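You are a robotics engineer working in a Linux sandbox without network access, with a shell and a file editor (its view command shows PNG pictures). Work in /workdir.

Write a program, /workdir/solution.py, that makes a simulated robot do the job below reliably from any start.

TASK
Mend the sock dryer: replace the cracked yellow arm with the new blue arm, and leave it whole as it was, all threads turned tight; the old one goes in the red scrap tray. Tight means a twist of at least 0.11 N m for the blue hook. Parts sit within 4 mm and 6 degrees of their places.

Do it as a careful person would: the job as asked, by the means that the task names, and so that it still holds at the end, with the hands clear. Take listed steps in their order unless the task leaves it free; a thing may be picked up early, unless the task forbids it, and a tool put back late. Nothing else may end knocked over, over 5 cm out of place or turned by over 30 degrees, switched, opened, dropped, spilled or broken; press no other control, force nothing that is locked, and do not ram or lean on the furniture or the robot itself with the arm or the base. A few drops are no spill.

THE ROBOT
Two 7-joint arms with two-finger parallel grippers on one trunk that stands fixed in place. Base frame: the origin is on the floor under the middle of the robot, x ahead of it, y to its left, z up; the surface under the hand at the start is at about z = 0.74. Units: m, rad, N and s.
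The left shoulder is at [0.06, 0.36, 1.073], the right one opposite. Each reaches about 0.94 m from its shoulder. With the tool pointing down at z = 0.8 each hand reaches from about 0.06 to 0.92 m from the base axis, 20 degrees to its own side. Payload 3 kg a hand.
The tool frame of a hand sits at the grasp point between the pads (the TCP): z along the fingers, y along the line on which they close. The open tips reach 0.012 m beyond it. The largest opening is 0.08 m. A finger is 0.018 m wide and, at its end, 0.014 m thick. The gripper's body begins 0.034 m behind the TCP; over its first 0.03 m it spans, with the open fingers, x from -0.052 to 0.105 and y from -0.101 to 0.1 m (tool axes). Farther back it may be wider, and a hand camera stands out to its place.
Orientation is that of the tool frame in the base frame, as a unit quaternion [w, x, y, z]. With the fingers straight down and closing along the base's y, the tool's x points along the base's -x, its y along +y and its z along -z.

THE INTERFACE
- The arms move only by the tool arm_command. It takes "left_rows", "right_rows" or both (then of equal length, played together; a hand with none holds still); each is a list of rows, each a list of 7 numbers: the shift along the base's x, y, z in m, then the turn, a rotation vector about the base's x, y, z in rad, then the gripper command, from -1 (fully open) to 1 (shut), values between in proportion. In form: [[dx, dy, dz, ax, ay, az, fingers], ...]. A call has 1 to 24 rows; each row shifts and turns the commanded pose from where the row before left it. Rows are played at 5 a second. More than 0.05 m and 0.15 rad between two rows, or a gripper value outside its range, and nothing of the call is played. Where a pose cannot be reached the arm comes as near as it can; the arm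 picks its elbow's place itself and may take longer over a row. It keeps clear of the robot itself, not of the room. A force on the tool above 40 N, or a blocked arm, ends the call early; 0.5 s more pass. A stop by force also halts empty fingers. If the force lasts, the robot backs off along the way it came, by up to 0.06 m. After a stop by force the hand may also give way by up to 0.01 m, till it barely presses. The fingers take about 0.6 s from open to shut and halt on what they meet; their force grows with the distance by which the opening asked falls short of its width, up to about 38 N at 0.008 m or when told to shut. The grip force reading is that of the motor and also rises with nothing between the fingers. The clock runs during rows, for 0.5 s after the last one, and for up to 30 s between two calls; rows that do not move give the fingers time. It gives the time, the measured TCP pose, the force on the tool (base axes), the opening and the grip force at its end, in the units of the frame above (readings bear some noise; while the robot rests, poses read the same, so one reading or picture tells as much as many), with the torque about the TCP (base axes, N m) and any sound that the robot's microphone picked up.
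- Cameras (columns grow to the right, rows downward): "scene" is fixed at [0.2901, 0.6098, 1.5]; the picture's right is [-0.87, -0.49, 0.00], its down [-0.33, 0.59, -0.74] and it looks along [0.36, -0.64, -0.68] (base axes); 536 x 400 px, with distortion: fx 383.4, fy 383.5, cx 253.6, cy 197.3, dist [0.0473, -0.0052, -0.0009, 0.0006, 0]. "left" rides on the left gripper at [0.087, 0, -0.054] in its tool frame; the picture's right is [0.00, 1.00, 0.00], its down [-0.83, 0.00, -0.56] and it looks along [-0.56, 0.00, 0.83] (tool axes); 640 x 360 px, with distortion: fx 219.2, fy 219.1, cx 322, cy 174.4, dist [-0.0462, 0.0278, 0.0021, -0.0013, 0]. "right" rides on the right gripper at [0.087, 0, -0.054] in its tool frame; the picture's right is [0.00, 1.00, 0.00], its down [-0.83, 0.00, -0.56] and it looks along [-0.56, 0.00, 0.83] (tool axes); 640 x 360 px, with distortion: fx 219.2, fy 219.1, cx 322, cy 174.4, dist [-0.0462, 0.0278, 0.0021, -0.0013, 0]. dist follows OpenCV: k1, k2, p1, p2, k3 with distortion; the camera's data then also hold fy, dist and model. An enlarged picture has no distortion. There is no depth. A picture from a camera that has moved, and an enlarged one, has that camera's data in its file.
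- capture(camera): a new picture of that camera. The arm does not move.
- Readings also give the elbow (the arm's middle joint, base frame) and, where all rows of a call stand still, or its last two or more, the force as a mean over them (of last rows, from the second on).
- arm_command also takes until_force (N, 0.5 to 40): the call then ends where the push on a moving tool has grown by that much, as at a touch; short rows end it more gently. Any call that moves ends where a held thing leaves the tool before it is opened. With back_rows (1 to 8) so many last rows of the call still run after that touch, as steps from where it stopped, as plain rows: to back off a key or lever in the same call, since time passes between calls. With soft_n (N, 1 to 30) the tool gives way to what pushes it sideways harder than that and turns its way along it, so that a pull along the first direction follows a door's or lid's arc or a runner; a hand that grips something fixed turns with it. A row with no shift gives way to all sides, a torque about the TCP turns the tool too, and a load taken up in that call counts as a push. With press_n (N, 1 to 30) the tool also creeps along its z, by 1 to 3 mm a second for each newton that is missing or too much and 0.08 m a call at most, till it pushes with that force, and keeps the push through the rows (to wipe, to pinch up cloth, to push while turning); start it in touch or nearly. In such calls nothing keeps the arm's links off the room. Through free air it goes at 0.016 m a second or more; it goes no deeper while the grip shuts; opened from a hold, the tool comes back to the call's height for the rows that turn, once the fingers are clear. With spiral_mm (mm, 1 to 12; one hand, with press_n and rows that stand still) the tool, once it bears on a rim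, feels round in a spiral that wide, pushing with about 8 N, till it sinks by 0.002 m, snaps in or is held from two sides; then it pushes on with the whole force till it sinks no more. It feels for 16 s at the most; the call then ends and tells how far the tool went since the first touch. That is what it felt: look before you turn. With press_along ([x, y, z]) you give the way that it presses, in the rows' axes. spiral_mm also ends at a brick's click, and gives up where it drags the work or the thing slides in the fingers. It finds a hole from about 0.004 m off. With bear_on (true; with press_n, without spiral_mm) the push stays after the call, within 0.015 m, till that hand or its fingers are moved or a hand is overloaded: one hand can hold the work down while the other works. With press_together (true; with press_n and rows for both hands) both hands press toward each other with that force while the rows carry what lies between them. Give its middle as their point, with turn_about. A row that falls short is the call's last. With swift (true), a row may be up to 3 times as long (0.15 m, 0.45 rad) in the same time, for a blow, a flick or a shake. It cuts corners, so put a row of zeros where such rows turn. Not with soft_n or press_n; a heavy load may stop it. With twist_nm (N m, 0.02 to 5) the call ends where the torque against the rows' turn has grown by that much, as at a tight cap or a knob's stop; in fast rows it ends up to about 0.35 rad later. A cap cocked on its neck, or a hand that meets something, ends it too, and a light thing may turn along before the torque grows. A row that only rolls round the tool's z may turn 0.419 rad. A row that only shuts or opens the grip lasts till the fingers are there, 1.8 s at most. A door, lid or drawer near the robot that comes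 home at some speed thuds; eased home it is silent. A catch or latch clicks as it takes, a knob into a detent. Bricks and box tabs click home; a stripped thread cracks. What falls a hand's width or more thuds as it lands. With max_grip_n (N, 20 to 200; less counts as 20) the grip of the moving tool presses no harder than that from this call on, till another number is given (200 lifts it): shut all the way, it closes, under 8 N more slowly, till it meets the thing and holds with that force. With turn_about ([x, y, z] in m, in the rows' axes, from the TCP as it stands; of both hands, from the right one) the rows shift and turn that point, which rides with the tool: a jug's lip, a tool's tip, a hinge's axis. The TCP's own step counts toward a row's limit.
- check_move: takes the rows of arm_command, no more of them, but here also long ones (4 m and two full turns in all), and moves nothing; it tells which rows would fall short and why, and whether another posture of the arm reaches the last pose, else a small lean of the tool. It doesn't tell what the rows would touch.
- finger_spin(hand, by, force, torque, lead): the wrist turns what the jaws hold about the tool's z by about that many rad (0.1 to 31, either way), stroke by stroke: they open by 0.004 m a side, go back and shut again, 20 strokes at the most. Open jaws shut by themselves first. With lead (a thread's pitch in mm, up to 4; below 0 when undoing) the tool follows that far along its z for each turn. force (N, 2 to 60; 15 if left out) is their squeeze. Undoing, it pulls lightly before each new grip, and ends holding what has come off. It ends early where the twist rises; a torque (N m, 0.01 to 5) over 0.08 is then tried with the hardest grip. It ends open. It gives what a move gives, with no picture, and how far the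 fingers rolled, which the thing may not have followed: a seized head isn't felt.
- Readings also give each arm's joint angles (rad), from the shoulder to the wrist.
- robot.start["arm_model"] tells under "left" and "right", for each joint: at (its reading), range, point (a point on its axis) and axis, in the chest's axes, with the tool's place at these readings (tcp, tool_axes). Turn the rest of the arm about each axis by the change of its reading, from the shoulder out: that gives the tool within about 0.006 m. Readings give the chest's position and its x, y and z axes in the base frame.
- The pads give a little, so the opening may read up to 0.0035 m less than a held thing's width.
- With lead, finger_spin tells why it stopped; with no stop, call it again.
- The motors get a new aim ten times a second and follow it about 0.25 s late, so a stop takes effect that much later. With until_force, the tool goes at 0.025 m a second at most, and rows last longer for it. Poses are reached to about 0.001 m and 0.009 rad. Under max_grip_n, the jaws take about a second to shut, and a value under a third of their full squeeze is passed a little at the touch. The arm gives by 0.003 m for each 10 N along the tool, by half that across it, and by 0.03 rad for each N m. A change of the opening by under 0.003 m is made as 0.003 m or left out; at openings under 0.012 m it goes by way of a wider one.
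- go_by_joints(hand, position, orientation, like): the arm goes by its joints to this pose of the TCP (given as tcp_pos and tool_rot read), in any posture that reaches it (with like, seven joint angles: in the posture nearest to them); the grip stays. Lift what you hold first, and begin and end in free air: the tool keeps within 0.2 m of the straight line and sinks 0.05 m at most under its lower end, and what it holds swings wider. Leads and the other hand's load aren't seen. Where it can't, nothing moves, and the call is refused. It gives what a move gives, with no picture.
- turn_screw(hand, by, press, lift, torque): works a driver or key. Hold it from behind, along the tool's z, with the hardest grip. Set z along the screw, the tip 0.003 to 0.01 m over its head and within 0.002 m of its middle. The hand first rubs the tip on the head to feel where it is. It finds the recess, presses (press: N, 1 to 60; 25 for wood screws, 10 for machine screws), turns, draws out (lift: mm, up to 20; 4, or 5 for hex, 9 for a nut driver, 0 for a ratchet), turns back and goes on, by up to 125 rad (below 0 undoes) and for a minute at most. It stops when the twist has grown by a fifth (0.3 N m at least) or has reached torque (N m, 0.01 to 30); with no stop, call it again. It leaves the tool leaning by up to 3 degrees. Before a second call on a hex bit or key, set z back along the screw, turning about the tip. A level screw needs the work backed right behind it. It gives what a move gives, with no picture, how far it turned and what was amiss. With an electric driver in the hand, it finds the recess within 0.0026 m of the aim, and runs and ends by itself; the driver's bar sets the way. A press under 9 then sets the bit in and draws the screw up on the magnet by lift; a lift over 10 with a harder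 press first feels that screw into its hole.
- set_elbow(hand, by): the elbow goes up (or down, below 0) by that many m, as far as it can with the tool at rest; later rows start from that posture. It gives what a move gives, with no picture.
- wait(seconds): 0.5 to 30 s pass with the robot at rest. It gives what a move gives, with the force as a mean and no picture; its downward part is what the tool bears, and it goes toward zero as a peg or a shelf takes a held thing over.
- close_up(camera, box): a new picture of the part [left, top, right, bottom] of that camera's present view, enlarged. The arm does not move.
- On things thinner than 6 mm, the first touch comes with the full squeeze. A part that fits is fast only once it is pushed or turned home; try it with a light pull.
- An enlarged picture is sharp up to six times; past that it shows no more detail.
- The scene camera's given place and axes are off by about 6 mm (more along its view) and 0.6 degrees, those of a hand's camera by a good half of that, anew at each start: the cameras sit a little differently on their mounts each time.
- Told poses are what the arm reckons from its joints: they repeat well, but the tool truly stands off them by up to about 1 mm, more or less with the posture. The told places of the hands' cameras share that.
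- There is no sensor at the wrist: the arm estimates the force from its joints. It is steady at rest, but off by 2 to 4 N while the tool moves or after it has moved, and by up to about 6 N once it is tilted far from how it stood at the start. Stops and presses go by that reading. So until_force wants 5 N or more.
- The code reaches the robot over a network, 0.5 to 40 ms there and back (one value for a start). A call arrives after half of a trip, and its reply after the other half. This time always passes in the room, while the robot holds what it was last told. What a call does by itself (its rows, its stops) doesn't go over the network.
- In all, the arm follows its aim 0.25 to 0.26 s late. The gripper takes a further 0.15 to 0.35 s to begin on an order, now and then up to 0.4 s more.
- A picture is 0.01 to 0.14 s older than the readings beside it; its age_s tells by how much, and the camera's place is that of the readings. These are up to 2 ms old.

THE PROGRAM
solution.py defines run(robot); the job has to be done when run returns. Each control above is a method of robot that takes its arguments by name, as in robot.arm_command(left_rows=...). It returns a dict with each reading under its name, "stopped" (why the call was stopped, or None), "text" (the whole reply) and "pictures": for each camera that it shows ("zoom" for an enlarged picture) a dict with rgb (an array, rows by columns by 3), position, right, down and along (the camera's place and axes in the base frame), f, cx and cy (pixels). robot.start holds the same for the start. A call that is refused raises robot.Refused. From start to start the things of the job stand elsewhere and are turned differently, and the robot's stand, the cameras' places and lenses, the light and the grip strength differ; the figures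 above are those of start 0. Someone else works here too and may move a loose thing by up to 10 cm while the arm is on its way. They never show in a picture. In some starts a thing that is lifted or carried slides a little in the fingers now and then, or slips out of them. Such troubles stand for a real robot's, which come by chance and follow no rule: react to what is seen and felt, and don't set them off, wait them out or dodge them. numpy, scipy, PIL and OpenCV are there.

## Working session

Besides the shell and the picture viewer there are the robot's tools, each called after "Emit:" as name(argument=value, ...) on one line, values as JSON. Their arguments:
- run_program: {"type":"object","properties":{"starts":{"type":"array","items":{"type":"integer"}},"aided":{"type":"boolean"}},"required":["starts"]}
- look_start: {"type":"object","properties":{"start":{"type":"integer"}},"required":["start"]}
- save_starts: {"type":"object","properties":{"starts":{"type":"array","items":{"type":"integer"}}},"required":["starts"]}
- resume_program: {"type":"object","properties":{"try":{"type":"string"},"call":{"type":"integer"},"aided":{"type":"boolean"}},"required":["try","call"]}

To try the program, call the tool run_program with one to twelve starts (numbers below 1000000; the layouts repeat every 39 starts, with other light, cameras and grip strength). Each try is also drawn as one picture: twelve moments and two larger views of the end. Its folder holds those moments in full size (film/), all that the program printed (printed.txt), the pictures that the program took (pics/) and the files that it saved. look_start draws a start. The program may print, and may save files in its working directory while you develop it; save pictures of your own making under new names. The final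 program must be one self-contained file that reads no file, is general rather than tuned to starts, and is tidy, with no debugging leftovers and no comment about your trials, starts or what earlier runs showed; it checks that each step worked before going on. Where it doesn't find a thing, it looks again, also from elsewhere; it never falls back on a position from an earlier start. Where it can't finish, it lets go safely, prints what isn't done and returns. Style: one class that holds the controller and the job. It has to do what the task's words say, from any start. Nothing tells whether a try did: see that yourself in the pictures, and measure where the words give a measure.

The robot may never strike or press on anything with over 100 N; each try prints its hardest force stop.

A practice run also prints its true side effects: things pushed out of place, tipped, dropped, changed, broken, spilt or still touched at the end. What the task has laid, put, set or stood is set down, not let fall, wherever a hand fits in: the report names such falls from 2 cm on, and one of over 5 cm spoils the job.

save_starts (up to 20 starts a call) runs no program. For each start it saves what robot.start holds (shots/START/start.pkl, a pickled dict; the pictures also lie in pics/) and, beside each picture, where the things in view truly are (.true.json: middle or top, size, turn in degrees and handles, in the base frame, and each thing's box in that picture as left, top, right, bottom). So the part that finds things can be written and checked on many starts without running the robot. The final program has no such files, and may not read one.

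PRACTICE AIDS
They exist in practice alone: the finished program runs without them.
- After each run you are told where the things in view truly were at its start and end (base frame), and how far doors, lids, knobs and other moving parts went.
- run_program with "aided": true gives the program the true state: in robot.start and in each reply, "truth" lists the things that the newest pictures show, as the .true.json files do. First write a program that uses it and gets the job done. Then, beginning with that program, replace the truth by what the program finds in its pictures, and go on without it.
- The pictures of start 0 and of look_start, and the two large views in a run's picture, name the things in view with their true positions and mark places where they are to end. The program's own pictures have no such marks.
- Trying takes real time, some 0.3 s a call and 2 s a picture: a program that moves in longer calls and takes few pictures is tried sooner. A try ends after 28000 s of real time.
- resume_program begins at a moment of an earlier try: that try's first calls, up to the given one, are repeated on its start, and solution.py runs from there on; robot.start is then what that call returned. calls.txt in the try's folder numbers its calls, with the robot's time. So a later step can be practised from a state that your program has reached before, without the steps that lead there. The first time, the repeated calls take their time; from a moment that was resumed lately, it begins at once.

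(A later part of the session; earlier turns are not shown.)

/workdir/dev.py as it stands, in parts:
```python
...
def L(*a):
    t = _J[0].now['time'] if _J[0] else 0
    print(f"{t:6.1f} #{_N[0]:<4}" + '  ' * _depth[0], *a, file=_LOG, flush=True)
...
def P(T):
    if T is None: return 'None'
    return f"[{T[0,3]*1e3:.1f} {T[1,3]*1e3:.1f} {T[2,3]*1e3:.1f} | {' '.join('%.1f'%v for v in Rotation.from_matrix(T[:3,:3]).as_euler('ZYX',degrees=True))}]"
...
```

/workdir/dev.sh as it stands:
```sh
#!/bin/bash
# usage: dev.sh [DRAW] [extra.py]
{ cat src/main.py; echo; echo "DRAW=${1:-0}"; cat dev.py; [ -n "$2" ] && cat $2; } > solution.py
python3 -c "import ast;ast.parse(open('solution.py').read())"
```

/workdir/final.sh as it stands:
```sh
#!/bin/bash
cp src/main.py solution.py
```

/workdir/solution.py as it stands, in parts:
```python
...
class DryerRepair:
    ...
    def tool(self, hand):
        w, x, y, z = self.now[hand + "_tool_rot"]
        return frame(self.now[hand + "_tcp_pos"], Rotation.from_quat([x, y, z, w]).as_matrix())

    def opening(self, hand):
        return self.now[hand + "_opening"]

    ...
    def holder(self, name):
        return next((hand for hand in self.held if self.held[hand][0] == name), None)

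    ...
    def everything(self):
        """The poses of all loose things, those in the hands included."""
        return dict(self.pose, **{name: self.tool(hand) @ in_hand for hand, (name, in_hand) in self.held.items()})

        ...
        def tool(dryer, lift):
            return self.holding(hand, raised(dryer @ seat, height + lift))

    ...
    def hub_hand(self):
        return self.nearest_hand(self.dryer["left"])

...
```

View /workdir/m.png

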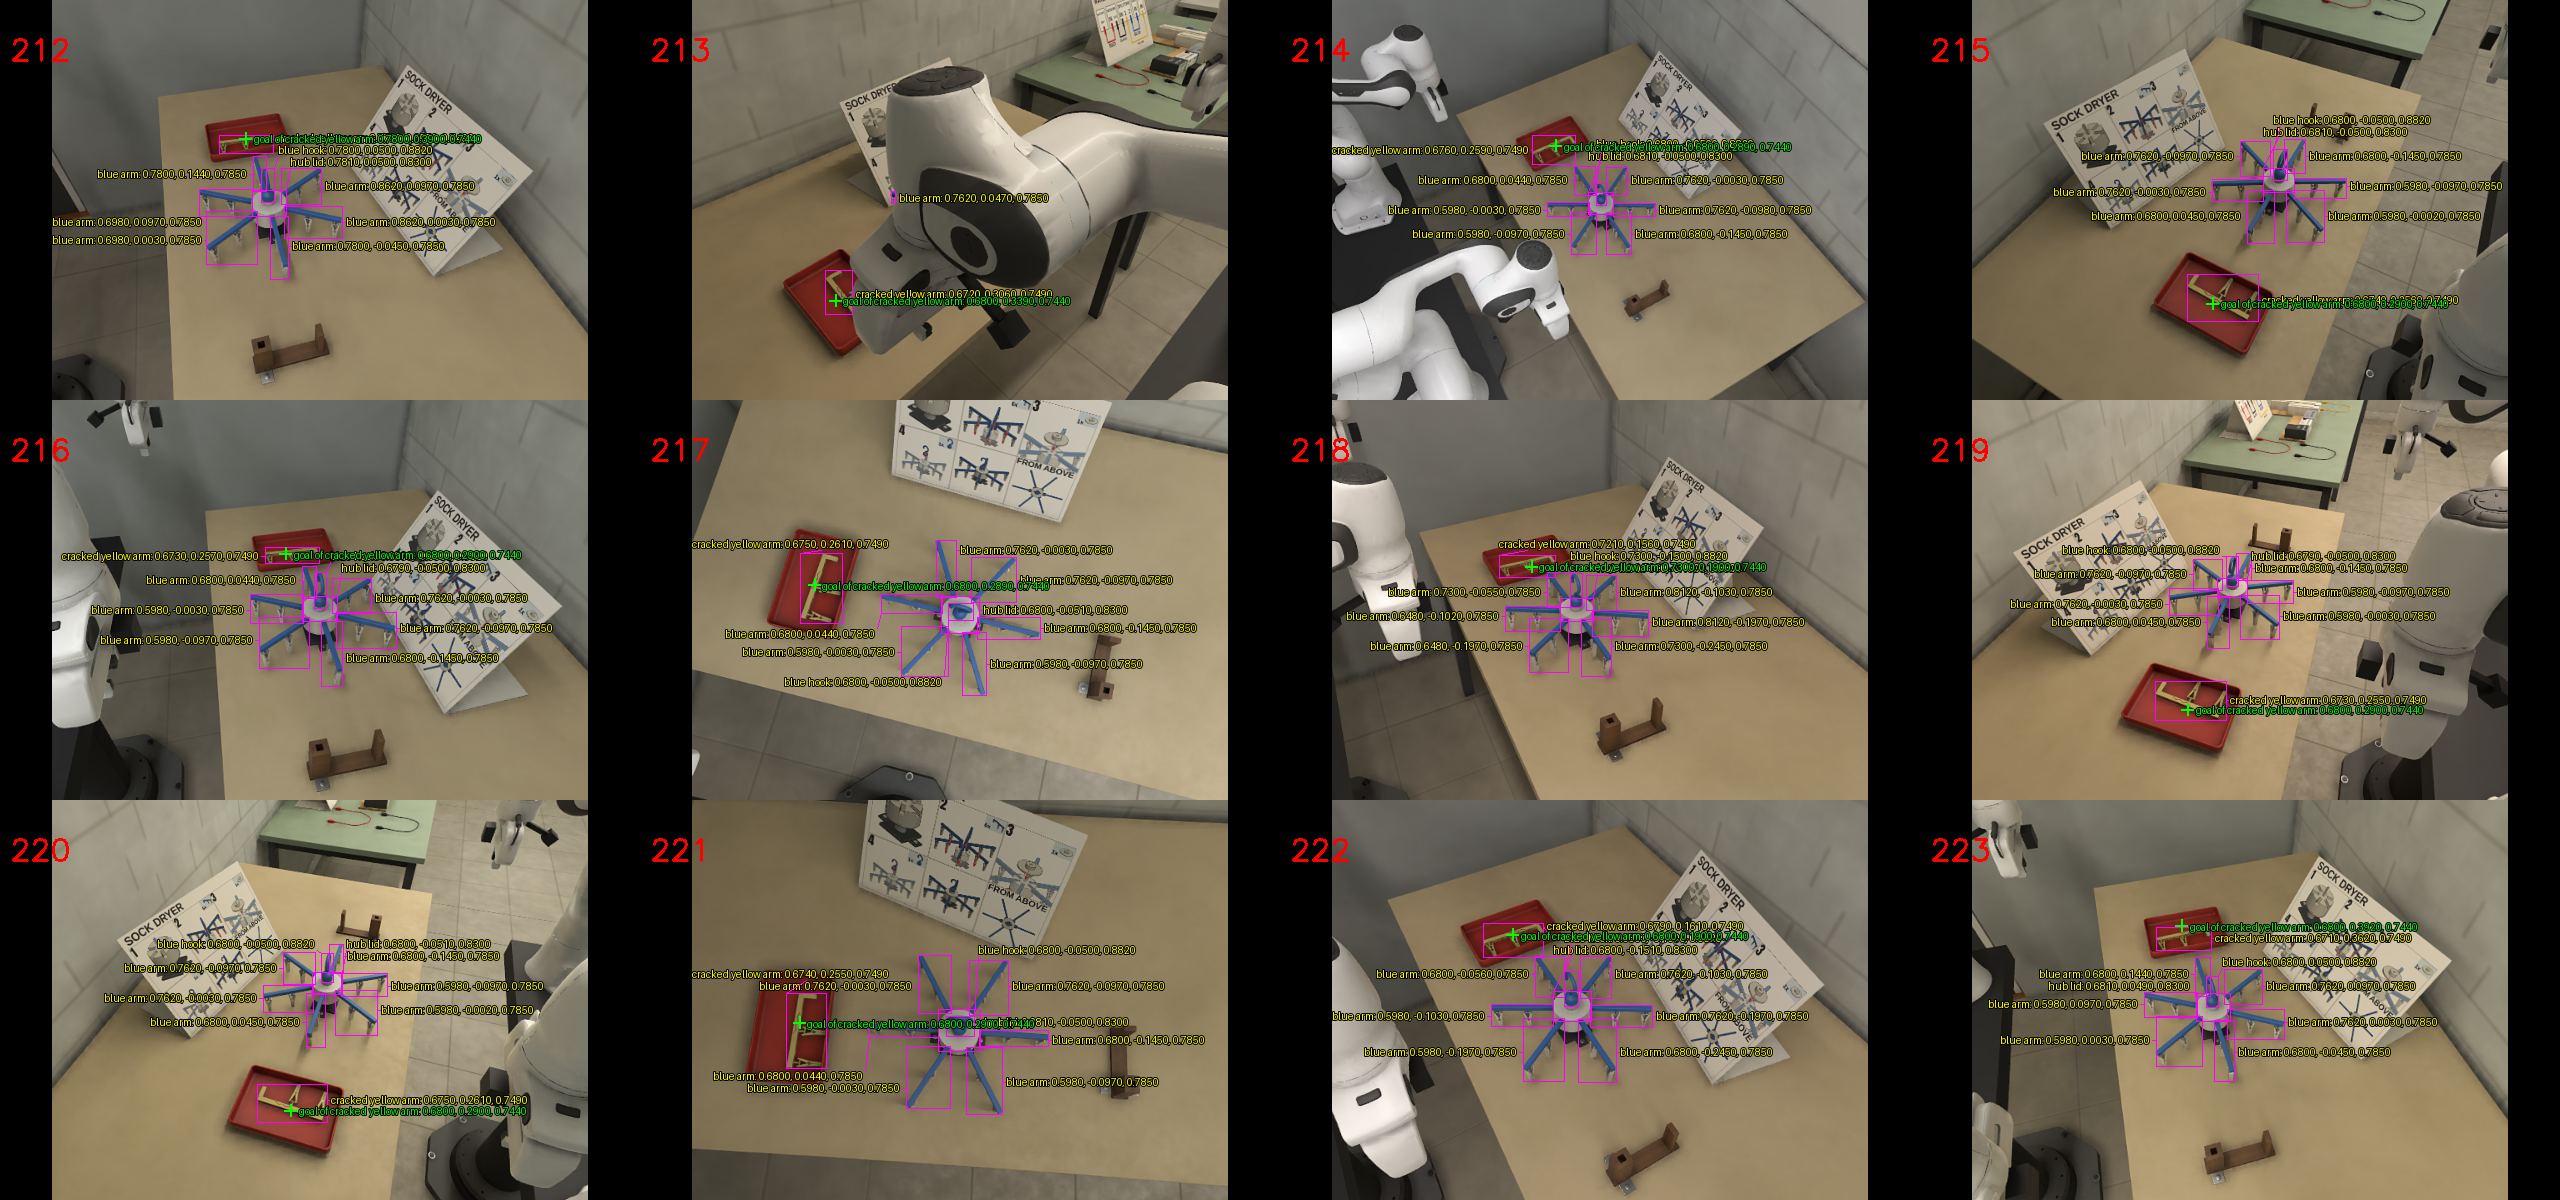

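```bash
cd /workdir && sed -n 100,185p src/main.py; sed -n 853,892p src/main.py; sed -n 1008,1045p src/main.py; sed -n 1131,1400p src/main.py
```

```text
class DryerRepair:
    """Robot control, vision and the job."""

    SIDE = {"left": 1, "right": -1}
    DOWN = np.diag([-1.0, 1.0, -1.0, 1.0])
    REACH = 0.795                    # from the shoulder, with the fingers pointing down
    CLEARANCE = 0.025                # between a carried thing and what it passes over
    PLAY = 0.022                     # the fingers come to a thing opened this much wider than it is
    # The gripper without its fingers, in the tool's frame: slab, box on its back, camera, wrist.
    BODY = np.vstack([lattice((-0.03, 0.03), (-0.104, 0.104), (-0.1, -0.03)),
                      lattice((-0.054, -0.04), (-0.05, 0.05), (-0.1, -0.036)),
                      lattice((0.04, 0.108), (-0.022, 0.022), (-0.08, -0.04)),
                      lattice((-0.055, 0.055), (-0.08, 0.08), (-0.14, -0.11))])
    TABLE_COLOUR = np.array([136.0, 120.0, 91.0])
    CELL, CELLS = 0.005, 321         # maps of the table are centred on the dryer

    # The dryer's frame: middle of the hub's top, x along the slot to be mended.
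    HUB_HEIGHT, STAR_RADIUS, SLOT_START, ARM_SAG = 0.081, 0.173, 0.016, 0.025
    HUB = lathe([(0.039, -0.05), (0.039, 0.0)], 16)
    STUD = lathe([(0.004, 0.0), (0.004, 0.033)], 8)
    PITCH = 0.00125
    # An arm's frame: top of the bar's inner end, x along the bar.
    BAR = box((0, 0.157), (-0.005, 0.005), (-0.0118, 0), 0.0014)
    TENON = box((0, 0.012), (-0.0048, 0.0048), (-0.038, -0.01), 0.001)
    PEGS = [np.vstack([box((x - half, x + half), (-0.005, 0.005), (z, z)) for half, z in ends])
            for x in (0.0795, 0.144)
            for ends in (((0.0098, -0.021), (0.0048, -0.046)), ((0.0048, -0.046), (0.0035, -0.069)))]
    END_FOR_END = frame((0.157, 0, 0), (0, 0, np.pi))
    TENON_DEPTH = 0.026              # below the slot's floor
    RACK_HEIGHT = 0.092
    RACK = [box((-0.01, 0.024), (-0.014, 0.014), (-0.092, -0.013)),
            box((0.104, 0.116), (-0.01, 0.01), (-0.092, -0.013)),
            box((-0.012, 0.125), (-0.015, 0.015), (-0.092, -0.085))]
    # Lid, hook and tray have their frames in the middle of their undersides.
    LID_HEIGHT = 0.018
    LID = [lathe([(0.04, 0), (0.04, 0.005)]), lathe([(0.016, 0.005), (0.016, 0.018)], 16)]
    HOOK = [lathe([(0.015, 0), (0.015, 0.016), (0.0127, 0.0195), (0.006, 0.0223)], 12)] + wire(
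        [(0, 0.02), (0, 0.032)] + [(0.021 * np.cos(a), 0.0593 + 0.021 * np.sin(a))
                                   for a in np.radians(np.linspace(-128, -385, 15))], 0.0039)
    TUB = np.vstack([box((-0.102, 0.102), (-0.063, 0.063), (0, 0.004)),
                     box((-0.1115, 0.1115), (-0.067, 0.067), (0.025, 0.028)),
                     box((-0.1055, 0.1055), (-0.073, 0.073), (0.025, 0.028))])
    TRAY = [TUB[:8], TUB[TUB[:, 0] > 0], TUB[TUB[:, 0] < 0], TUB[TUB[:, 1] > 0], TUB[TUB[:, 1] < 0]]
    TRAY_FLOOR = 0.004

    # name: (colour, pieces of that colour, other pieces)
    THINGS = {"hook": ("blue", HOOK, []),
              "lid": ("grey", LID, []),
              "old arm": ("yellow", [BAR, TENON] + PEGS, []),
              "new arm": ("blue", [BAR, TENON], PEGS),
              "tray": ("red", TRAY, [])}
    # Parts that can serve as a rake: (lowest point, its radius, angles by which the part may lean)
    RAKES = {"hook": ((0, 0, 0), 0.015, (0, -0.35, 0.35)), "old arm": ((0.144, 0, -0.069), 0.005, (0,))}

    def __init__(self, robot):
        self.robot = robot
        self.now = robot.start
        self.table = 0.74
        self.jaws = dict.fromkeys(self.SIDE, -1.0)
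        self.chest = frame(robot.start["chest position"], np.transpose(robot.start["chest axes"]))
        self.shoulder, self.roll_range, self.told_mount, self.mount, self.gain = {}, {}, {}, {}, {}
        for hand in self.SIDE:
            model = robot.start["arm_model"][hand]
            self.shoulder[hand] = apply(self.chest, model["point"][0])
            self.roll_range[hand] = np.sort(self.SIDE[hand] * np.array(model["range"][-1]))
            picture = robot.start["pictures"][hand]
            self.told_mount[hand] = inv(self.tool(hand)) @ self.told_camera(picture)
            self.mount[hand] = self.told_mount[hand]
            self.gain[hand] = self.white_balance(picture)
        self.dryer = {}              # hand: the dryer's pose as that hand sees it
        self.pose = {}               # name: last known pose of a thing that is not in a hand
        self.held = {}               # hand: (name, pose of the thing in the tool's frame)
        self.width = {}              # hand: its opening when it took what it holds
        self.lost = set()            # names of things that have fallen and not been seen since
        self.misses = []             # (hand, tool pose) of grips that came up empty
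        self.rack = None
        self.map_corner = None
        self.bare = np.zeros((self.CELLS,) * 2)    # votes for each cell's being bare table
        self.hook_seat = None        # the tight hook's pose in the dryer's frame
        self.thread = 0.0            # how far the hook had to be turned to come off
        self.undone = 0.0            # how far it now is from tight
        self.tight = True
        self.rakings = 0

    # ------------------------------------------------------------------ moving

    def pieces(self, name):
        return self.THINGS[name][1] + self.THINGS[name][2]

    def everything(self):
        """The poses of all loose things, those in the hands included."""
        return dict(self.pose, **{name: self.tool(hand) @ in_hand for hand, (name, in_hand) in self.held.items()})

    def centred(self, name, pose):
        """Level axes in the middle of a thing that has this pose."""
        return frame(apply(pose, middle_of(self.THINGS[name][1])))

    def examine(self, hand, name, pose, doubt, axes=None, reach=0.008):
        """Refine a thing's pose in an enlarged picture; (pose, share of its outline matched).

        If it fits badly, it is tried with only the nearest edges, and then free to lean.
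        """
        colour, pieces, _ = self.THINGS[name]
        view, others = self.look(hand, apply(pose, np.vstack(pieces))), self.lookalikes(hand, name)
        axes = self.centred(name, pose) if axes is None else axes
        best, share = self.refine([view], pieces, colour, pose, doubt, axes, others, reach)
        leaning = np.maximum(doubt, (0, 0, 0, 0.05, 0.05, 0))
        for doubt, reach, bias in ((doubt, 0.0015, 0.02), (leaning, 0.004, 0.12)):
            if share < 0.7:
                other, better = self.refine([view], pieces, colour, pose, doubt, axes, others, reach)
                if better > share + bias and norm(apply(other - pose, middle_of(pieces))) < 0.004:
                    best, share = other, better
        return best, share

    def glance(self, hand, name, pose):
        """Look for a thing that rests as at this pose, there or not far off; (pose, share matched)."""
        colour, pieces, _ = self.THINGS[name]
        view, axes = self.look(hand), self.centred(name, pose)
        there, share = self.refine([view], pieces, colour, pose, (0.008, 0.008, 0.001, 0.01, 0.01, 0.03), axes,
                                   self.lookalikes(hand, name), 0.014)
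        rest = frame((0, 0, pose[2, 3] - self.table), pose[:3, :3])
        elsewhere, better = self.spot(view, name, [rest], axes[:3, 3], 0.15)
        bias = 0.02 if name == "hook" else 0.25
        return (elsewhere, better) if better > share + bias else (there, share)

    def carve(self, views, name, middle):
    def grounded(self, hand, name, pose):
        """The pose, put right down on the table or the tray's floor if it is nearly there."""
        if name == "tray":
            return frame((*pose[:2, 3], self.table), (0, 0, heading(pose)))
        corners = apply(pose, np.vstack(self.pieces(name)))
        floor = self.sample(self.relief(hand, [name, "lid"]), self.cells(corners))
        gap = (corners[:, 2] - np.where(floor < self.table + 0.008, floor, self.table)).min()
        return raised(pose, -gap) if gap < 0.0045 else pose

    def open_side(self, hand, pose):
        """The standing hook's pose or its mirror image, as a look from the side at the gap in its ring shows."""
        place, poses = pose[:3, 3], [pose, pose @ frame(turn=(0, 0, np.pi))]
        for looker in (hand, self.other(hand)):
            swing = wrap(heading(pose) + np.pi / 2 - self.azimuth(looker, place), np.pi)
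            viewpoint = self.viewpoint(looker, place, 0.25, 0.1 - 0.5 * (place[2] - self.table), swing)
            if self.can_reach(looker, viewpoint):
                self.work_with(looker)
                self.travel(looker, viewpoint)
                doubt = (0.003, 0.003, 0.002, 0.01, 0.01, 0.08)
                return max(poses, key=lambda guess: self.examine(looker, "hook", guess, doubt)[1])
        return pose

    def locate(self, hand, name):
        """Find a thing anew, starting where it was last known to be."""
        for pose, share in self.sightings(hand, name):
            if self.is_match(name, share):
                if name == "lid":
                    pose = pose @ frame(turn=(0, 0, heading(self.pose[name]) - heading(pose)))
                if name == "hook" and tilt(pose) < 0.3 and not self.held:
                    pose = self.open_side(hand, pose)
                if name == "new arm" and np.abs(apply(pose @ self.END_FOR_END - self.rack, self.BAR)).max() < 0.04:
                    pose = pose @ self.END_FOR_END    # the rack hides the tenon, so that both ends look alike
                self.pose[name] = self.grounded(hand, name, pose)
                self.lost.discard(name)
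                return
        raise LookupError(f"the {name} was not found")

    def nearest_hand(self, *poses):
    def rest(self, name, in_hand):
        """The poses, about the middle of its place, at which a thing held like this first bears and comes to rest.

        An upright arm is tipped onto its side; a lid that is upside down and held aslant is turned over on its rim.
        """
        if name == "lid" and in_hand[2, 2] > 0.95:
            return (frame((0, 0, self.LID_HEIGHT), (np.pi, 0, 0)),) * 2
        if name == "lid" and in_hand[2, 2] > 0:
            x, y, _ = inv(in_hand)[:3, 3]
            return (frame((-0.04, 0, 0), (0, 1.43, 0)) @ frame((-0.04, 0, 0.005), (np.pi, 0, 0))
                    @ frame(turn=(0, 0, np.pi - np.arctan2(y, x))), np.eye(4))
        if name != "lid" and abs(in_hand[2, 1]) > 0.5:
            lying = frame(turn=(-np.sign(in_hand[2, 1]) * (1.74 if name == "hook" else np.pi / 2), 0, 0))
            tool = lying @ inv(in_hand)
            lean = np.arctan2(tool[2, 0], -tool[2, 2])
            lying = frame(turn=tool[:3, 1] * (np.clip(lean, -0.3, 0.6) - lean)) @ lying
            corners = apply(lying, np.vstack(self.pieces(name)))
            return (frame(np.r_[-middle_of([corners])[:2], -corners[:, 2].min()]) @ lying,) * 2
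        if name.endswith("arm"):
            standing = frame((0.02, 0, 0), (0, -0.41, 0)) @ frame((-0.079, 0, 0.07))
            return frame((0, 0.045, 0)) @ standing, frame((0, 0.055, 0.005), (np.pi / 2, 0, 0)) @ standing
        return np.eye(4), np.eye(4)

    def best_place(self, hand, name, in_hand, places, relief):
        """Of these places, the one where the hand can set the thing down with its wrist least turned; or None."""
        tool = self.rest(name, in_hand)[0] @ inv(in_hand)
        width = self.width[hand] if hand in self.held else 0.012
        for place in sorted(places, key=lambda place: abs(self.roll(hand, place @ tool))):
            if self.fits(raised(place @ tool, 0.008), width + 0.014, relief) and self.can_reach(hand, place @ tool):
                return place
        return None

    def tray_place(self, hand, in_hand):
        """Level axes on the tray's floor where the hand can put the old arm down, or None."""
        floor = raised(self.pose["tray"], self.TRAY_FLOOR)
        places = [frame(floor[:3, 3], (0, 0, heading(floor) + turn)) for turn in (0, np.pi)]
        return self.best_place(hand, "old arm", in_hand, places, self.relief(hand, ["old arm"]))

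    # ------------------------------------------------------------------ grips

    def top_grips(self, name):
        """Grips from above on an upright part: (the tool's pose in the part's frame, width), the best first."""
        if name == "hook":
            return [(frame((x, 0, 0.075), (0, 0, turn)) @ self.DOWN, 0.008)
                    for x in (-0.011, 0.011) for turn in (0, np.pi)]
        if name == "lid":
            return [(frame((0, 0, 0.0195), (0, 0, turn)) @ self.DOWN, 0.032) for turn in np.arange(16) * np.pi / 8]
        return [(frame((x, 0, -0.007), (0, 0, np.pi)) @ self.DOWN, 0.01)
                for x in ((0.052, 0.077, 0.114) if name == "new arm" else (0.114, 0.077))]

    def other_grips(self, name):
        """Grips for a part that has fallen: leaning ones, and those across its flat side; the best first.

        A lid that lies upside down is as wide as the jaws, so it is taken across a chord.
        """
        if name == "lid":
            chords = [(frame(turn=(0, 0, turn)) @ frame((-0.019, 0, 0.001), (0, lean, 0)), 0.077)
                      for lean in (0.6, 0) for turn in np.arange(32) * np.pi / 16]
            return chords + [(withdrawn(tool @ frame(turn=(0, lean, 0)), 0.003), width)
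                             for lean in (-0.3, 0.3, -0.6, 0.6) for tool, width in self.top_grips(name)]
        if name == "hook":
            sites = [((0, 0.009), 0, 0.03), ((0, 0.0593), 0, 0.05), ((0, 0.0593), np.pi / 4, 0.05)]
            sites += [((0.021 * np.cos(a), 0.0593 + 0.021 * np.sin(a)), a, 0.008) for a in np.arange(5) * np.pi / 4]
        else:
            sites = [((0.0795, -0.055), 0, 0.012), ((0.144, -0.055), 0, 0.012), ((0.006, -0.027), 0, 0.012),
                     ((0.045, -0.006), np.pi / 2, 0.012), ((0.11, -0.006), np.pi / 2, 0.012)]
        grips = []
        for lean in (0, -0.3, 0.3, -0.6, 0.6):
            for back in (0.0, 0.004, 0.007):
                for (x, z), slant, width in sites:
                    for across in (1, -1):
                        for along in (1, -1):
                            closing, way = along * np.array([np.cos(slant), 0, np.sin(slant)]), np.array([0, across, 0])
                            tool = frame((x, 0, z), np.c_[np.cross(closing, way), closing, way])
                            grips.append((withdrawn(tool @ frame(turn=(0, lean, 0)), back), width))
        return grips

    def second_grips(self, name, tool, width):
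        """The grips from above that leave room for another hand, which holds the part with this grip."""
        first = cKDTree(apply(tool, self.gripper(width + 0.014)))
        return [grip for grip in self.top_grips(name) if name != "lid"
                and first.query(apply(grip[0], self.gripper(grip[1] + self.PLAY)))[0].min() > 0.008]

    def is_doubtful(self, hand, tool):
        """Whether a grip would have the farther arm nearly stretched, or has come up empty before."""
        if hand != self.nearest_hand(tool) and self.stretch(hand, tool) > self.REACH - 0.05:
            return True
        return any(hand == taker and norm((tool - earlier) * (0.05, 0.05, 0.05, 1)) < 0.012
                   for taker, earlier in self.misses)

    def choose_grip(self, name, aim=lambda hand, in_hand: in_hand):
        """A hand and a grip for a part as it lies, or None if neither hand can get at it.

        aim(hand, in_hand) is None if that hand cannot bring the part to its destination when it holds it like
        that. Failing a grip with which it can, one is chosen that allows a hand-over, and failing that any.
        """
        pose = self.pose[name]
        choices = []
        for hand in self.SIDE:
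            relief = self.relief(hand, [name])
            for order, grips in enumerate((self.top_grips(name), self.other_grips(name))):
                for number, (offset, width) in enumerate(grips):
                    tool, rank = pose @ offset, number if order or name.endswith("arm") else 0
                    if tilt(tool @ self.DOWN) < 0.9 and not (order and self.is_doubtful(hand, tool)) and all(
                            self.fits(withdrawn(tool, by), min(width + self.PLAY, 0.08), relief) for by in (0, 0.055)):
                        cost = self.stretch(hand, tool) + 0.03 * abs(self.roll(hand, tool))
                        choices.append(((order, rank // (1 + 31 * order), cost), hand, (offset, width)))
        choices.sort(key=lambda choice: choice[0])
        takers = [hand for hand in self.SIDE
                  if any(aim(hand, inv(offset)) is not None for offset, _ in self.top_grips(name))]
        tests = (lambda hand, grip: aim(hand, inv(grip[0])) is not None,
                 lambda hand, grip: self.other(hand) in takers and self.meeting(hand, name, *grip, aim),
                 lambda hand, grip: self.meeting(hand, name, *grip, aim),
                 lambda hand, grip: True)
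        for test in tests:
            for _, hand, grip in choices:
                if self.can_reach(hand, pose @ grip[0], withdrawn(pose @ grip[0], 0.055)) and test(hand, grip):
                    return hand, grip
        return None

    # ------------------------------------------------------------------ handling parts

    def pick_up(self, hand, name, grip):
        """Close the hand on a thing, after a last look at it from close by."""
        offset, width = grip
        pose = self.everything()[name]
        self.set_opening(hand, width + self.PLAY)
        self.travel(hand, withdrawn(pose @ offset, 0.055))
        if name == "lid" and self.on_stud(hand, pose):
            pose = frame(self.dryer[hand][:3, 3], pose[:3, :3])
        else:
            turn = 1e-4 if name == "lid" else 0.08
            seen, share = self.examine(hand, name, pose, (0.004, 0.004, 0.0007, 0.005, 0.005, turn))
            if self.is_match(name, share) and norm(apply(seen - pose, middle_of(self.pieces(name)))) < 0.015:
                pose = seen
            elif not (name.endswith("arm") and 0.2 < share < 0.55):    # from close by, an arm's sides mirror the table
                raise RuntimeError(f"the {name} is not where it was")
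        tips = apply(pose @ offset, self.gripper(width))[:, 2].min()
        tool = raised(pose @ offset, max(0.0, self.table + 0.0025 - tips))
        self.settle(hand, withdrawn(tool, 0.03))
        if self.feel(hand, tool) > 0.004 or not self.close_on(hand, name, pose, grip):
            self.misses.append((hand, self.everything()[name] @ offset))
            self.move(hand, withdrawn(self.tool(hand), 0.055), 0.02)
            raise RuntimeError(f"the fingers missed the {name}")

    def close_on(self, hand, name, pose, grip):
        """Shut the fingers, which centre the thing between them; False if they do not hold it."""
        offset, width = grip
        self.set_opening(hand, width + 0.005)
        self.set_opening(hand, 0.071 if width > 0.071 else 0)    # a hard chord grip would shoot the lid out
        if abs(self.opening(hand) - (width - 0.001)) > 0.004:
            self.set_opening(hand, width + self.PLAY)
            return False
        miss = inv(self.tool(hand)) @ pose @ offset
        self.held[hand] = (name, frame(miss[:3, 3] * (1, 0, 1), rotvec(miss) * (0, 1, 0)) @ inv(offset))
        self.width[hand] = self.opening(hand)
        self.pose.pop(name, None)
        return True

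    def draw_out(self, hand, height):
        """Lift the held thing straight off whatever it sits in or lies on."""
        if self.feel(hand, raised(self.tool(hand), height), 15) > 0.005:
            name = self.held[hand][0]
            self.let_go(hand)
            raise RuntimeError(f"the {name} does not come free")

    def draw_clear(self, hand):
        """Lift a thing just off the table, after sliding it out if it lies partly beneath the dryer's arms."""
        name, in_hand = self.held[hand]
        tool, relief = raised(self.tool(hand), 0.002), self.relief(hand)
        roof = cv2.dilate(relief, np.ones((3, 3))) > self.table + 0.06
        points = apply(tool @ in_hand, filling(self.pieces(name)))
        outward = np.arctan2(*(points.mean(0) - self.dryer[hand][:3, 3])[1::-1])
        for shift in sorted(lattice((0, 0.15), (-0.06, 0.06), (0, 0)), key=lambda row: norm(row * (1, 2, 0))):
            shift = frame(apply(frame(turn=(0, 0, outward)), shift))
            if (not self.sample(roof, self.cells(apply(shift, points))).any()
                    and self.fits(shift @ tool, self.width[hand], relief)):
                if shift[:3, 3].any():
                    self.feel(hand, shift @ tool)
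                break
        self.draw_out(hand, 0.015)

    def measure_grip(self, hand, looker=None):
        """See how the held thing sits between the fingers, in which it may have slid or swung."""
        tool, looker = self.tool(hand), looker or hand
        doubt = (0.003, 0.0005, 0.004, 0.005, 0.05, 0.005)
        for _ in range(4):
            name, in_hand = self.held[hand]
            pose, share = self.examine(looker, name, tool @ in_hand, doubt, tool)
            if share < 0.7:
                colour, pieces, _ = self.THINGS[name]
                view, others = self.look(looker), self.lookalikes(looker, name)
                fits = [self.refine([view], pieces, colour, tool @ frame((0, 0, slide), (0, swing, 0)) @ in_hand,
                                    (0.005, 0.002, 0.005, 0.15, 0.15, 0.15), tool, others)
                        for slide in (0, 0.008) for swing in np.linspace(-0.8, 0.8, 9)]
                other, better = self.examine(looker, name, max(fits, key=lambda fit: fit[1])[0], doubt, tool)
                if better > share + 0.08:
                    pose, share = other, better
            if self.is_match(name, share):
                self.held[hand] = (name, inv(tool) @ pose)
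            if norm(rotvec(self.held[hand][1] @ inv(in_hand))) < 0.025:
                return

    def holding(self, hand, pose):
        """The tool pose that puts the held thing at this pose."""
        return pose @ inv(self.held[hand][1])

    def let_go(self, hand):
        """Open the hand and take it back along its fingers."""
        self.check_grip(hand)
        self.forget(hand)
        self.set_opening(hand, self.width[hand] + 0.016)
        self.move(hand, withdrawn(self.tool(hand), 0.05), 0.02)

    def hover(self, hand, place):
        """Bring the held thing over the place where it is to be set down."""
        self.carry(hand, self.holding(hand, raised(place @ self.rest(*self.held[hand])[0], 0.06)))
        self.measure_grip(hand)

    def put_down(self, hand, place):
        """Lower the held thing until it bears at this place, and leave it there."""
        name, in_hand = self.held[hand]
        first, last = (place @ pose for pose in self.rest(name, in_hand))
        self.carry(hand, self.holding(hand, raised(first, 0.035)))
        if not 0.001 < self.feel(hand, self.holding(hand, raised(first, -0.008)), 5) < 0.022:
            raise RuntimeError(f"the {name} does not bear where it should")
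        if np.allclose(first, last):
            return self.let_go(hand)
        (self.turn_over if name == "lid" else self.tip_over)(hand, place)
        self.pose[name] = last

    def turn_over(self, hand, place):
        """Drag a lid that stands on its rim until it has swung past upright in the fingers, and let it go."""
        drag = np.r_[0.0015 * place[:3, 0], 0, 0, 0]
        self.lost.add(self.forget(hand))
        self.play(hand, [np.zeros(6)] * 3 + [drag] * 13, press_n=14, press_along=[0, 0, -1])
        self.set_opening(hand, 0.08)
        self.move(hand, withdrawn(self.tool(hand), 0.07), 0.006)

    def tip_over(self, hand, place):
        """Let an arm that stands on its tenon and inner peg down onto its side, leaning on a finger."""
        self.forget(hand)
        self.set_opening(hand, 0.028)
        start = inv(place) @ self.tool(hand)
        (x, y, radius), level = start[:3, 3], self.pointing_down((0, 0, 0), heading(start @ self.DOWN))
        path = [place @ frame((x, y + 0.009 - (radius + 0.008) * np.sin(angle), max(radius * np.cos(angle), 0.015)),
                              rotvec(start @ inv(level)) * max(0.0, 1 - angle / 0.8)) @ level
                for angle in np.radians(np.arange(4, 91, 4))]
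        self.follow(hand, path + [path[-1] @ frame((0, 0.001 * k, 0)) for k in range(1, 4)], until_force=12)
        self.move(hand, self.above(hand, self.tool(hand), 0.1), 0.015)

    def put_aside(self, hand, user):
        """Put the held thing on a free part of the table, within the user's reach."""
        for _ in range(4):
            place = self.free_place(hand, user)
            self.hover(hand, place)
            column, row = self.cells(place[:3, 3]).round().astype(int)
            patch = np.s_[row - 6:row + 7, column - 6:column + 7]
            if self.note_table(self.look(hand))[patch].mean() < 0.1:
                return self.put_down(hand, place)
            self.bare[patch] = -3
        raise RuntimeError(f"there is no place to put the {self.held[hand][0]}")

    def meeting(self, giver, name, first, width, aim):
        """For a part held with this grip: a pose in the air and a grip for the other hand to take it with; or None."""
        taker, relief = self.other(giver), self.relief(giver)
        at = (min(self.dryer[giver][0, 3] - 0.14, 0.58), 0, self.table + 0.26)
        for grip in sorted(self.second_grips(name, first, width), key=lambda grip: aim(taker, inv(grip[0])) is None):
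            a, b = first[:3, 2], grip[0][:3, 2]
            upright = Rotation.align_vectors([(0, 0, -1), (0, self.SIDE[taker], 0)], [a + b, a - b])[0].as_matrix()
```

```bash
cd /workdir && sed -n 1426,1520p src/main.py; sed -n 1796,1960p src/main.py; sed -n 566,620p src/main.py
```

```text
    def fetch(self, name, aim, user):
        """Get a part into a hand that can bring it to its destination (see choose_grip); returns the hand."""
        for _ in range(8):
            hand = self.holder(name)
            if hand is None:
                choice = self.choose_grip(name, aim)
                if choice is None:
                    self.rake_out(name)
                    continue
                hand, grip = choice
                self.work_with(hand)
                self.pick_up(hand, name, grip)
                if self.tool(hand)[2, 3] < self.table + 0.05:
                    self.draw_clear(hand)
                elif name != "hook" or not self.on_stud(hand, self.everything()[name]):
                    self.draw_out(hand, 0.045)
            self.work_with(hand)
            if aim(hand, self.held[hand][1]) is not None:
                return hand
            if not self.hand_over(hand, aim):
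                self.put_aside(hand, user)
                self.locate(user, name)
        raise RuntimeError(f"the {name} could not be taken the right way")

    def fetch_for(self, name, seat):
        """Get a part into a hand that can lower it into its seat, which is given in the dryer's frame."""
        def aim(hand, in_hand):
            tool = self.dryer[hand] @ seat @ inv(in_hand)
            return tool if tilt(tool @ self.DOWN) < 0.35 and self.can_reach(hand, tool, raised(tool, 0.06)) else None

        return self.fetch(name, aim, self.hub_hand())

    def line_up(self, hand, seat, height):
        """Bring the held part to this height over its seat, which is given in the dryer's frame."""
        def tool(dryer, lift):
            return self.holding(hand, raised(dryer @ seat, height + lift))

        self.carry(hand, tool(self.dryer[hand], 0.018))
        self.measure_grip(hand)
        self.move(hand, tool(self.dryer[hand], 0.012), 0.02)
        self.settle(hand, tool(self.measure_dryer(hand), 0), self.held[hand][1][:3, 3])

    def height_over(self, hand, seat):
        return (self.tool(hand) @ self.held[hand][1])[2, 3] - (self.dryer[hand] @ seat)[2, 3]

    def find_socket(self, hand):
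        """Dip the new arm's tenon into the slot too far out, and slide it to the slot's inner end.

        The camera cannot always tell how far the arm has slid along the fingers, so later dips are farther out.
        """
        seat, outward = self.slot(), self.dryer[hand][:3, 0]
        for out, aside in [(0.003, 0)] + [(0.011, aside) for aside in (0, 0.0008, -0.0008, 0.0016, -0.0016)]:
            self.line_up(hand, seat @ frame((out, aside, 0)), 0.044)
            self.feel(hand, raised(self.tool(hand), 0.03 - self.height_over(hand, seat)), 5, 0.0015)
            self.measure_grip(hand)
            if self.height_over(hand, seat) < 0.0328:
                self.go(hand, frame(-(out + 0.022) * outward) @ self.tool(hand), 0.0005, until_force=5)
                return
            self.draw_out(hand, 0.02)
        raise RuntimeError("the new arm's tenon missed its slot")

    def work_in(self, hand):
        """Lower the tenon into its socket. It binds if it rubs the slot's inner end, and catches if it is far off."""
        seat, outward, start = self.slot(), self.dryer[hand][:3, 0], self.tool(hand)
        gap = 0.0006
        for _ in range(10):
            nudge = gap + (start - self.tool(hand))[:3, 3] @ outward
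            self.play(hand, [np.r_[nudge * outward + (0, 0, 0.0003), 0, 0, 0], np.zeros(6)])
            before = self.height_over(hand, seat)
            self.go(hand, raised(self.tool(hand), -before - 0.003), 0.003, until_force=6)
            self.check_grip(hand)
            height = self.height_over(hand, seat)
            if height < 0.003:
                self.feel(hand, raised(self.tool(hand), -height - 0.003), 8)
                return
            if abs(height - self.TENON_DEPTH) < 0.003:
                gap -= 0.0006
            elif before - height < 0.002:
                gap += 0.0003
        if height > 0.01:    # else the socket holds the arm, which is looked at and, if need be, gripped anew
            self.draw_out(hand, start[2, 3] + 0.02 - self.tool(hand)[2, 3])
            raise RuntimeError("the new arm did not go into its seat")

    def let_down(self, hand, seat):
        """Lower the lid or the hook onto the stud, feeling for it if need be; if it stops short, lift it again."""
        name, start = self.held[hand][0], self.tool(hand)[2, 3]
        self.feel(hand, raised(self.tool(hand), -self.height_over(hand, seat) - 0.003), 6)
        if self.height_over(hand, seat) > 0.003:
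            self.play(hand, [np.zeros(6)] * 6, press_n=8, spiral_mm=3)
            self.check_grip(hand)
        if self.height_over(hand, seat) > 0.003:
            self.draw_out(hand, start + 0.02 - self.tool(hand)[2, 3])
            raise RuntimeError(f"the {name} did not go into its seat")

    # ------------------------------------------------------------------ raking
    def hub_hand(self):
        return self.nearest_hand(self.dryer["left"])

    def is_aside(self, hand, name):
        """Whether a part is down on the table."""
        return apply(self.pose[name], np.vstack(self.pieces(name)))[:, 2].min() < self.table + 0.02

    def is_scrapped(self, hand, name):
        """Whether the old arm lies within the tray's rim."""
        self.locate(hand, "tray")
        corners = apply(inv(self.pose["tray"]) @ self.pose[name], np.vstack(self.pieces(name)))
        return (np.abs(corners) < (0.111, 0.073, 0.03)).all()

    def seat(self, name):
        """Where a part belongs, in the dryer's frame."""
        return {"new arm": self.slot(0, self.ARM_SAG), "lid": np.eye(4), "hook": self.hook_seat}[name]

    def is_fitted(self, hand, name):
        """Whether a close look shows a part in its seat, and the hook has been turned tight."""
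        seat = self.dryer[hand] @ self.seat(name)
        if name != "new arm":
            seat = frame(seat[:3, 3], (0, 0, heading(self.pose[name])))
        corners = np.vstack(self.THINGS[name][1])
        if norm(apply(seat, corners) - apply(self.pose[name], corners), axis=1).max() > 0.012:
            return False
        pose, share = self.examine(hand, name, seat, (0.002, 0.002, 0.002, 0.01, 0.01, 0.03 if name != "lid" else 1e-4))
        if not self.is_match(name, share) or norm(apply(seat, corners) - apply(pose, corners), axis=1).mean() > 0.0035:
            return False
        self.pose[name] = frame(seat[:3, 3], (0, 0, heading(pose))) if name == "hook" else seat
        return name != "hook" or self.tight

    def take_off(self, name):
        """Take the hook or the lid off the dryer and stand it on the table."""
        def aim(hand, in_hand):
            pose = self.everything()[name]
            return pose if hand == self.hub_hand() or not self.on_stud(hand, pose) else None

        hand = self.fetch(name, aim, self.hub_hand())
        pose = self.everything()[name]
        if name == "hook" and self.on_stud(hand, pose):
            if self.hook_seat is None:
                self.hook_seat = frame((0, 0, self.LID_HEIGHT), (0, 0, heading(inv(self.dryer[hand]) @ pose)))
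            self.unscrew(hand)
        self.put_aside(hand, self.hub_hand())

    def scrap(self, name):
        """Lay the old arm in the tray, after a last look at where that stands."""
        hand = self.fetch(name, self.tray_place, self.nearest_hand(self.pose["tray"]))
        for _ in range(3):
            place = self.tray_place(hand, self.held[hand][1])
            if place is None:
                break
            self.hover(hand, place)
            before = self.pose["tray"]
            seen, share = self.glance(hand, "tray", before)
            if not self.is_match("tray", share):
                self.locate(hand, "tray")
                continue
            self.pose["tray"] = self.grounded(hand, "tray", seen)
            if norm(seen[:2, 3] - before[:2, 3]) < 0.008:
                return self.put_down(hand, place)
        raise RuntimeError("the hand did not get over the tray")

    def fit_arm(self, name):
        """Let the new arm into its slot, which fixes its place along the bar however it sat in the fingers."""
        hand = self.fetch_for(name, self.slot())
        self.find_socket(hand)
        self.work_in(hand)
        self.let_go(hand)
        along = (inv(self.dryer[hand] @ self.slot()) @ self.pose[name])[0, 3]
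        self.pose[name] = self.pose[name] @ frame((-along, 0, 0))

    def fit_lid(self, name):
        """Let the lid down over the stud."""
        hand = self.fetch_for(name, self.seat(name))
        self.line_up(hand, self.seat(name), 0.043)
        self.let_down(hand, self.seat(name))
        self.let_go(hand)

    def fit_hook(self, name):
        """Screw the hook on, starting it so that it will face as it did when it is tight."""
        seat = self.seat(name) @ frame((0, 0, 0.005), (0, 0, 0.35))
        hand = self.hub_hand()
        if name in self.pose and self.on_stud(hand, self.pose[name]):
            hand = self.fetch(name, lambda taker, _: seat if taker == hand else None, hand)
            if self.is_fast(hand):
                return self.screw_on(hand)
            self.draw_out(hand, 0.02)
        hand = self.fetch_for(name, seat)
        self.line_up(hand, seat, 0.02)
        self.let_down(hand, seat)
        self.start_thread(hand)
        self.screw_on(hand)

    def start_afresh(self, name):
        """Drop what was believed about a part: put it down if it is held, else have it searched for anew."""
        if self.holder(name):
            self.put_aside(self.holder(name), self.hub_hand())
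        else:
            self.lost.add(name)

    def bring(self, name, action, is_done):
        """Repeat an action on a part until a fresh look shows that it has worked."""
        troubles = 0
        for turn in range(8):
            try:
                if troubles == 2:
                    troubles = 0
                    self.start_afresh(name)
                if not self.holder(name):
                    hand = self.hub_hand() if name in ("hook", "lid") else self.nearest_hand(self.pose[name])
                    self.locate(hand, name)
                    if is_done(hand, name):
                        return
                if turn < 7:
                    action(name)
            except (RuntimeError, self.robot.Refused) as trouble:
                print(f"Trouble: {trouble}.")
                troubles += 1
        raise LookupError(f"too much went wrong with the {name}")

    def withdraw(self):
        """Put down whatever is held, if need be right where it is, and take both hands clear."""
        def set_down(hand):
            if self.feel(hand, raised(self.tool(hand), self.table - self.tool(hand)[2, 3]), 6) > 0.003:
                self.let_go(hand)

        for hand in sorted(self.SIDE, key=lambda hand: hand in self.held):
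            for action in (lambda hand: self.put_aside(hand, hand), set_down, self.park):
                try:
                    if hand in self.held or action == self.park:
                        action(hand)
                except (RuntimeError, self.robot.Refused) as trouble:
                    print(f"Trouble in taking the {hand} hand clear: {trouble}.")

    def run(self):
        steps = [("take off the hook", "hook", self.take_off, self.is_aside),
                 ("take off the lid", "lid", self.take_off, self.is_aside),
                 ("scrap the old arm", "old arm", self.scrap, self.is_scrapped),
                 ("fit the new arm", "new arm", self.fit_arm, self.is_fitted),
                 ("put the lid back", "lid", self.fit_lid, self.is_fitted),
                 ("screw the hook tight", "hook", self.fit_hook, self.is_fitted)]
        try:
            self.survey()
            for hand in sorted(self.SIDE, key=lambda hand: hand == self.hub_hand()):
                self.calibrate(hand)
            self.survey()    # again, now that the cameras' true places are known
            while steps:
                self.bring(*steps[0][1:])
                steps.pop(0)
            skew = abs(np.degrees(self.skew(self.hub_hand())))
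            print(f"The arm is replaced and the old one is in the tray. The hook is tight, {skew:.1f} degrees askew.")
            print("The dryer is mended." if skew <= 6 else "Not done: have the hook face as it did.")
        except (RuntimeError, LookupError, self.robot.Refused) as trouble:
            print(f"Giving up: {trouble}. Not done: {', '.join(step[0] for step in steps)}.")
        self.withdraw()


def run(robot):
    DryerRepair(robot).run()
        best += slope[row[:, None], best[:, None] + (-1, 0, 1)].argmax(1) - 1
        a, b, c = (slope[row, best + k] for k in (-1, 0, 1))
        return steps[best] + np.clip((a - c) / (2 * np.minimum(a - 2 * b + c, -1e-3)), -1, 1), found

    def fit(self, models, poses, doubt, reach=0.008):
        """Find the parameters that lay the models' outlines on the edges in their pictures.

        models: (view, pieces, colour, hiders) each; poses(parameters): each model's pose in its
        camera's frame; doubt: how far from zero each parameter may plausibly be.
        Returns the parameters and, for each model, the share of its outline that was matched.
        """
        doubt = np.array(doubt, float)
        x = np.zeros(len(doubt))
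        for reach in np.r_[np.geomspace(reach, 0.0012, 5), 0.0012]:
            matches = []
            for (view, pieces, colour, hiders), pose in zip(models, poses(x * doubt)):
                points, normals = self.outline(view, pose, pieces, hiders)
                placed = apply(pose, points)
                flat, scale = self.pixels(view, placed), view["f"] / placed[:, 2]
                offset, found = np.zeros(0), np.zeros(0, bool)
                if len(points):
                    offset, found = self.edges(view, colour, flat, normals, np.maximum(reach * scale, 2.5))
                matches.append((points[found], normals[found], (flat + normals * offset[:, None])[found],
                                scale[found], len(points)))

            def misfit(x):
                return np.concatenate([((self.pixels(model[0], apply(pose, match[0])) - match[2]) * match[1]).sum(1)
                                       for model, pose, match in zip(models, poses(x * doubt), matches)])

            scale = np.concatenate([match[3] for match in matches])
            noise = np.hypot(0.35, 0.0001 * scale)
            errors = misfit(x)
            slopes = np.stack([(misfit(x + 1e-3 * unit) - errors) / 1e-3 for unit in np.eye(len(x))], 1)
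            step = np.zeros(len(x))
            for round_ in range(8):
                width = np.maximum(0.5 * reach * scale * 0.7 ** round_, 1.5 * noise)
                weight = 0.2 / (noise * (1 + ((errors + slopes @ step) / width) ** 2)) ** 2
                step = -np.linalg.solve(slopes.T @ (slopes * weight[:, None]) + np.eye(len(x)),
                                        slopes.T @ (weight * errors) + x)
            x = x + step
        hits = np.split(np.abs(misfit(x)) < 3.5 * noise, np.cumsum([len(match[0]) for match in matches])[:-1])
        return x * doubt, np.array([hit.sum() / max(match[4], 15) for hit, match in zip(hits, matches)])

    def refine(self, views, pieces, colour, pose, doubt, axes=None, hiders=(), reach=0.008):
        """Fit one model's pose; doubt is its shift and turn along the given axes."""
        axes = pose if axes is None else axes

        def moved(x):
            return axes @ frame(x[:3], x[3:]) @ inv(axes) @ pose

        to_cameras = [inv(self.camera(view)) for view in views]
        x, shares = self.fit([(view, pieces, colour, self.in_the_way(view, hiders)) for view in views],
                             lambda x: [to_camera @ moved(x) for to_camera in to_cameras], doubt, reach)
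        return moved(x), shares.mean()
```

```bash
cd /workdir && cat > /tmp/spin.py <<'E'

def _spin(j, tag):
    r = j.robot._r.capture(camera='scene')
    tr = r['truth'] if isinstance(r['truth'], list) else r['truth']['things']
    t = [t for t in tr if t['name'] == 'hub lid']
    if not t:
        r = j.robot._r.capture(camera=j.holder('lid') or j.hub_hand())
        tr = r['truth'] if isinstance(r['truth'], list) else r['truth']['things']
        t = [t for t in tr if t['name'] == 'hub lid']
    h = j.holder('lid') or j.hub_hand()
    L('SPIN', tag, 'true', (t[0]['yaw'], t[0]['centre']) if t else None, 'believed', P(j.everything()['lid']), 'tool', P(j.tool(h) @ j.DOWN), j.opening(h))
def _around(name, cond):
    f = getattr(DryerRepair, name)
    def g(self, *a, **k):
        c = cond(self, *a)
        if c: _spin(self, 'before ' + name)
        try: return f(self, *a, **k)
        finally:
            if c: _spin(self, 'after ' + name)
    setattr(DryerRepair, name, g)
_around('close_on', lambda j, h, n, *a: n == 'lid')
_around('let_go', lambda j, h: j.holder('lid') == h)
_around('let_down', lambda j, h, *a: j.holder('lid') == h)
_around('screw_on', lambda j, h: True)
E
./dev.sh 0 /tmp/spin.py
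```

```text
(no output)
```

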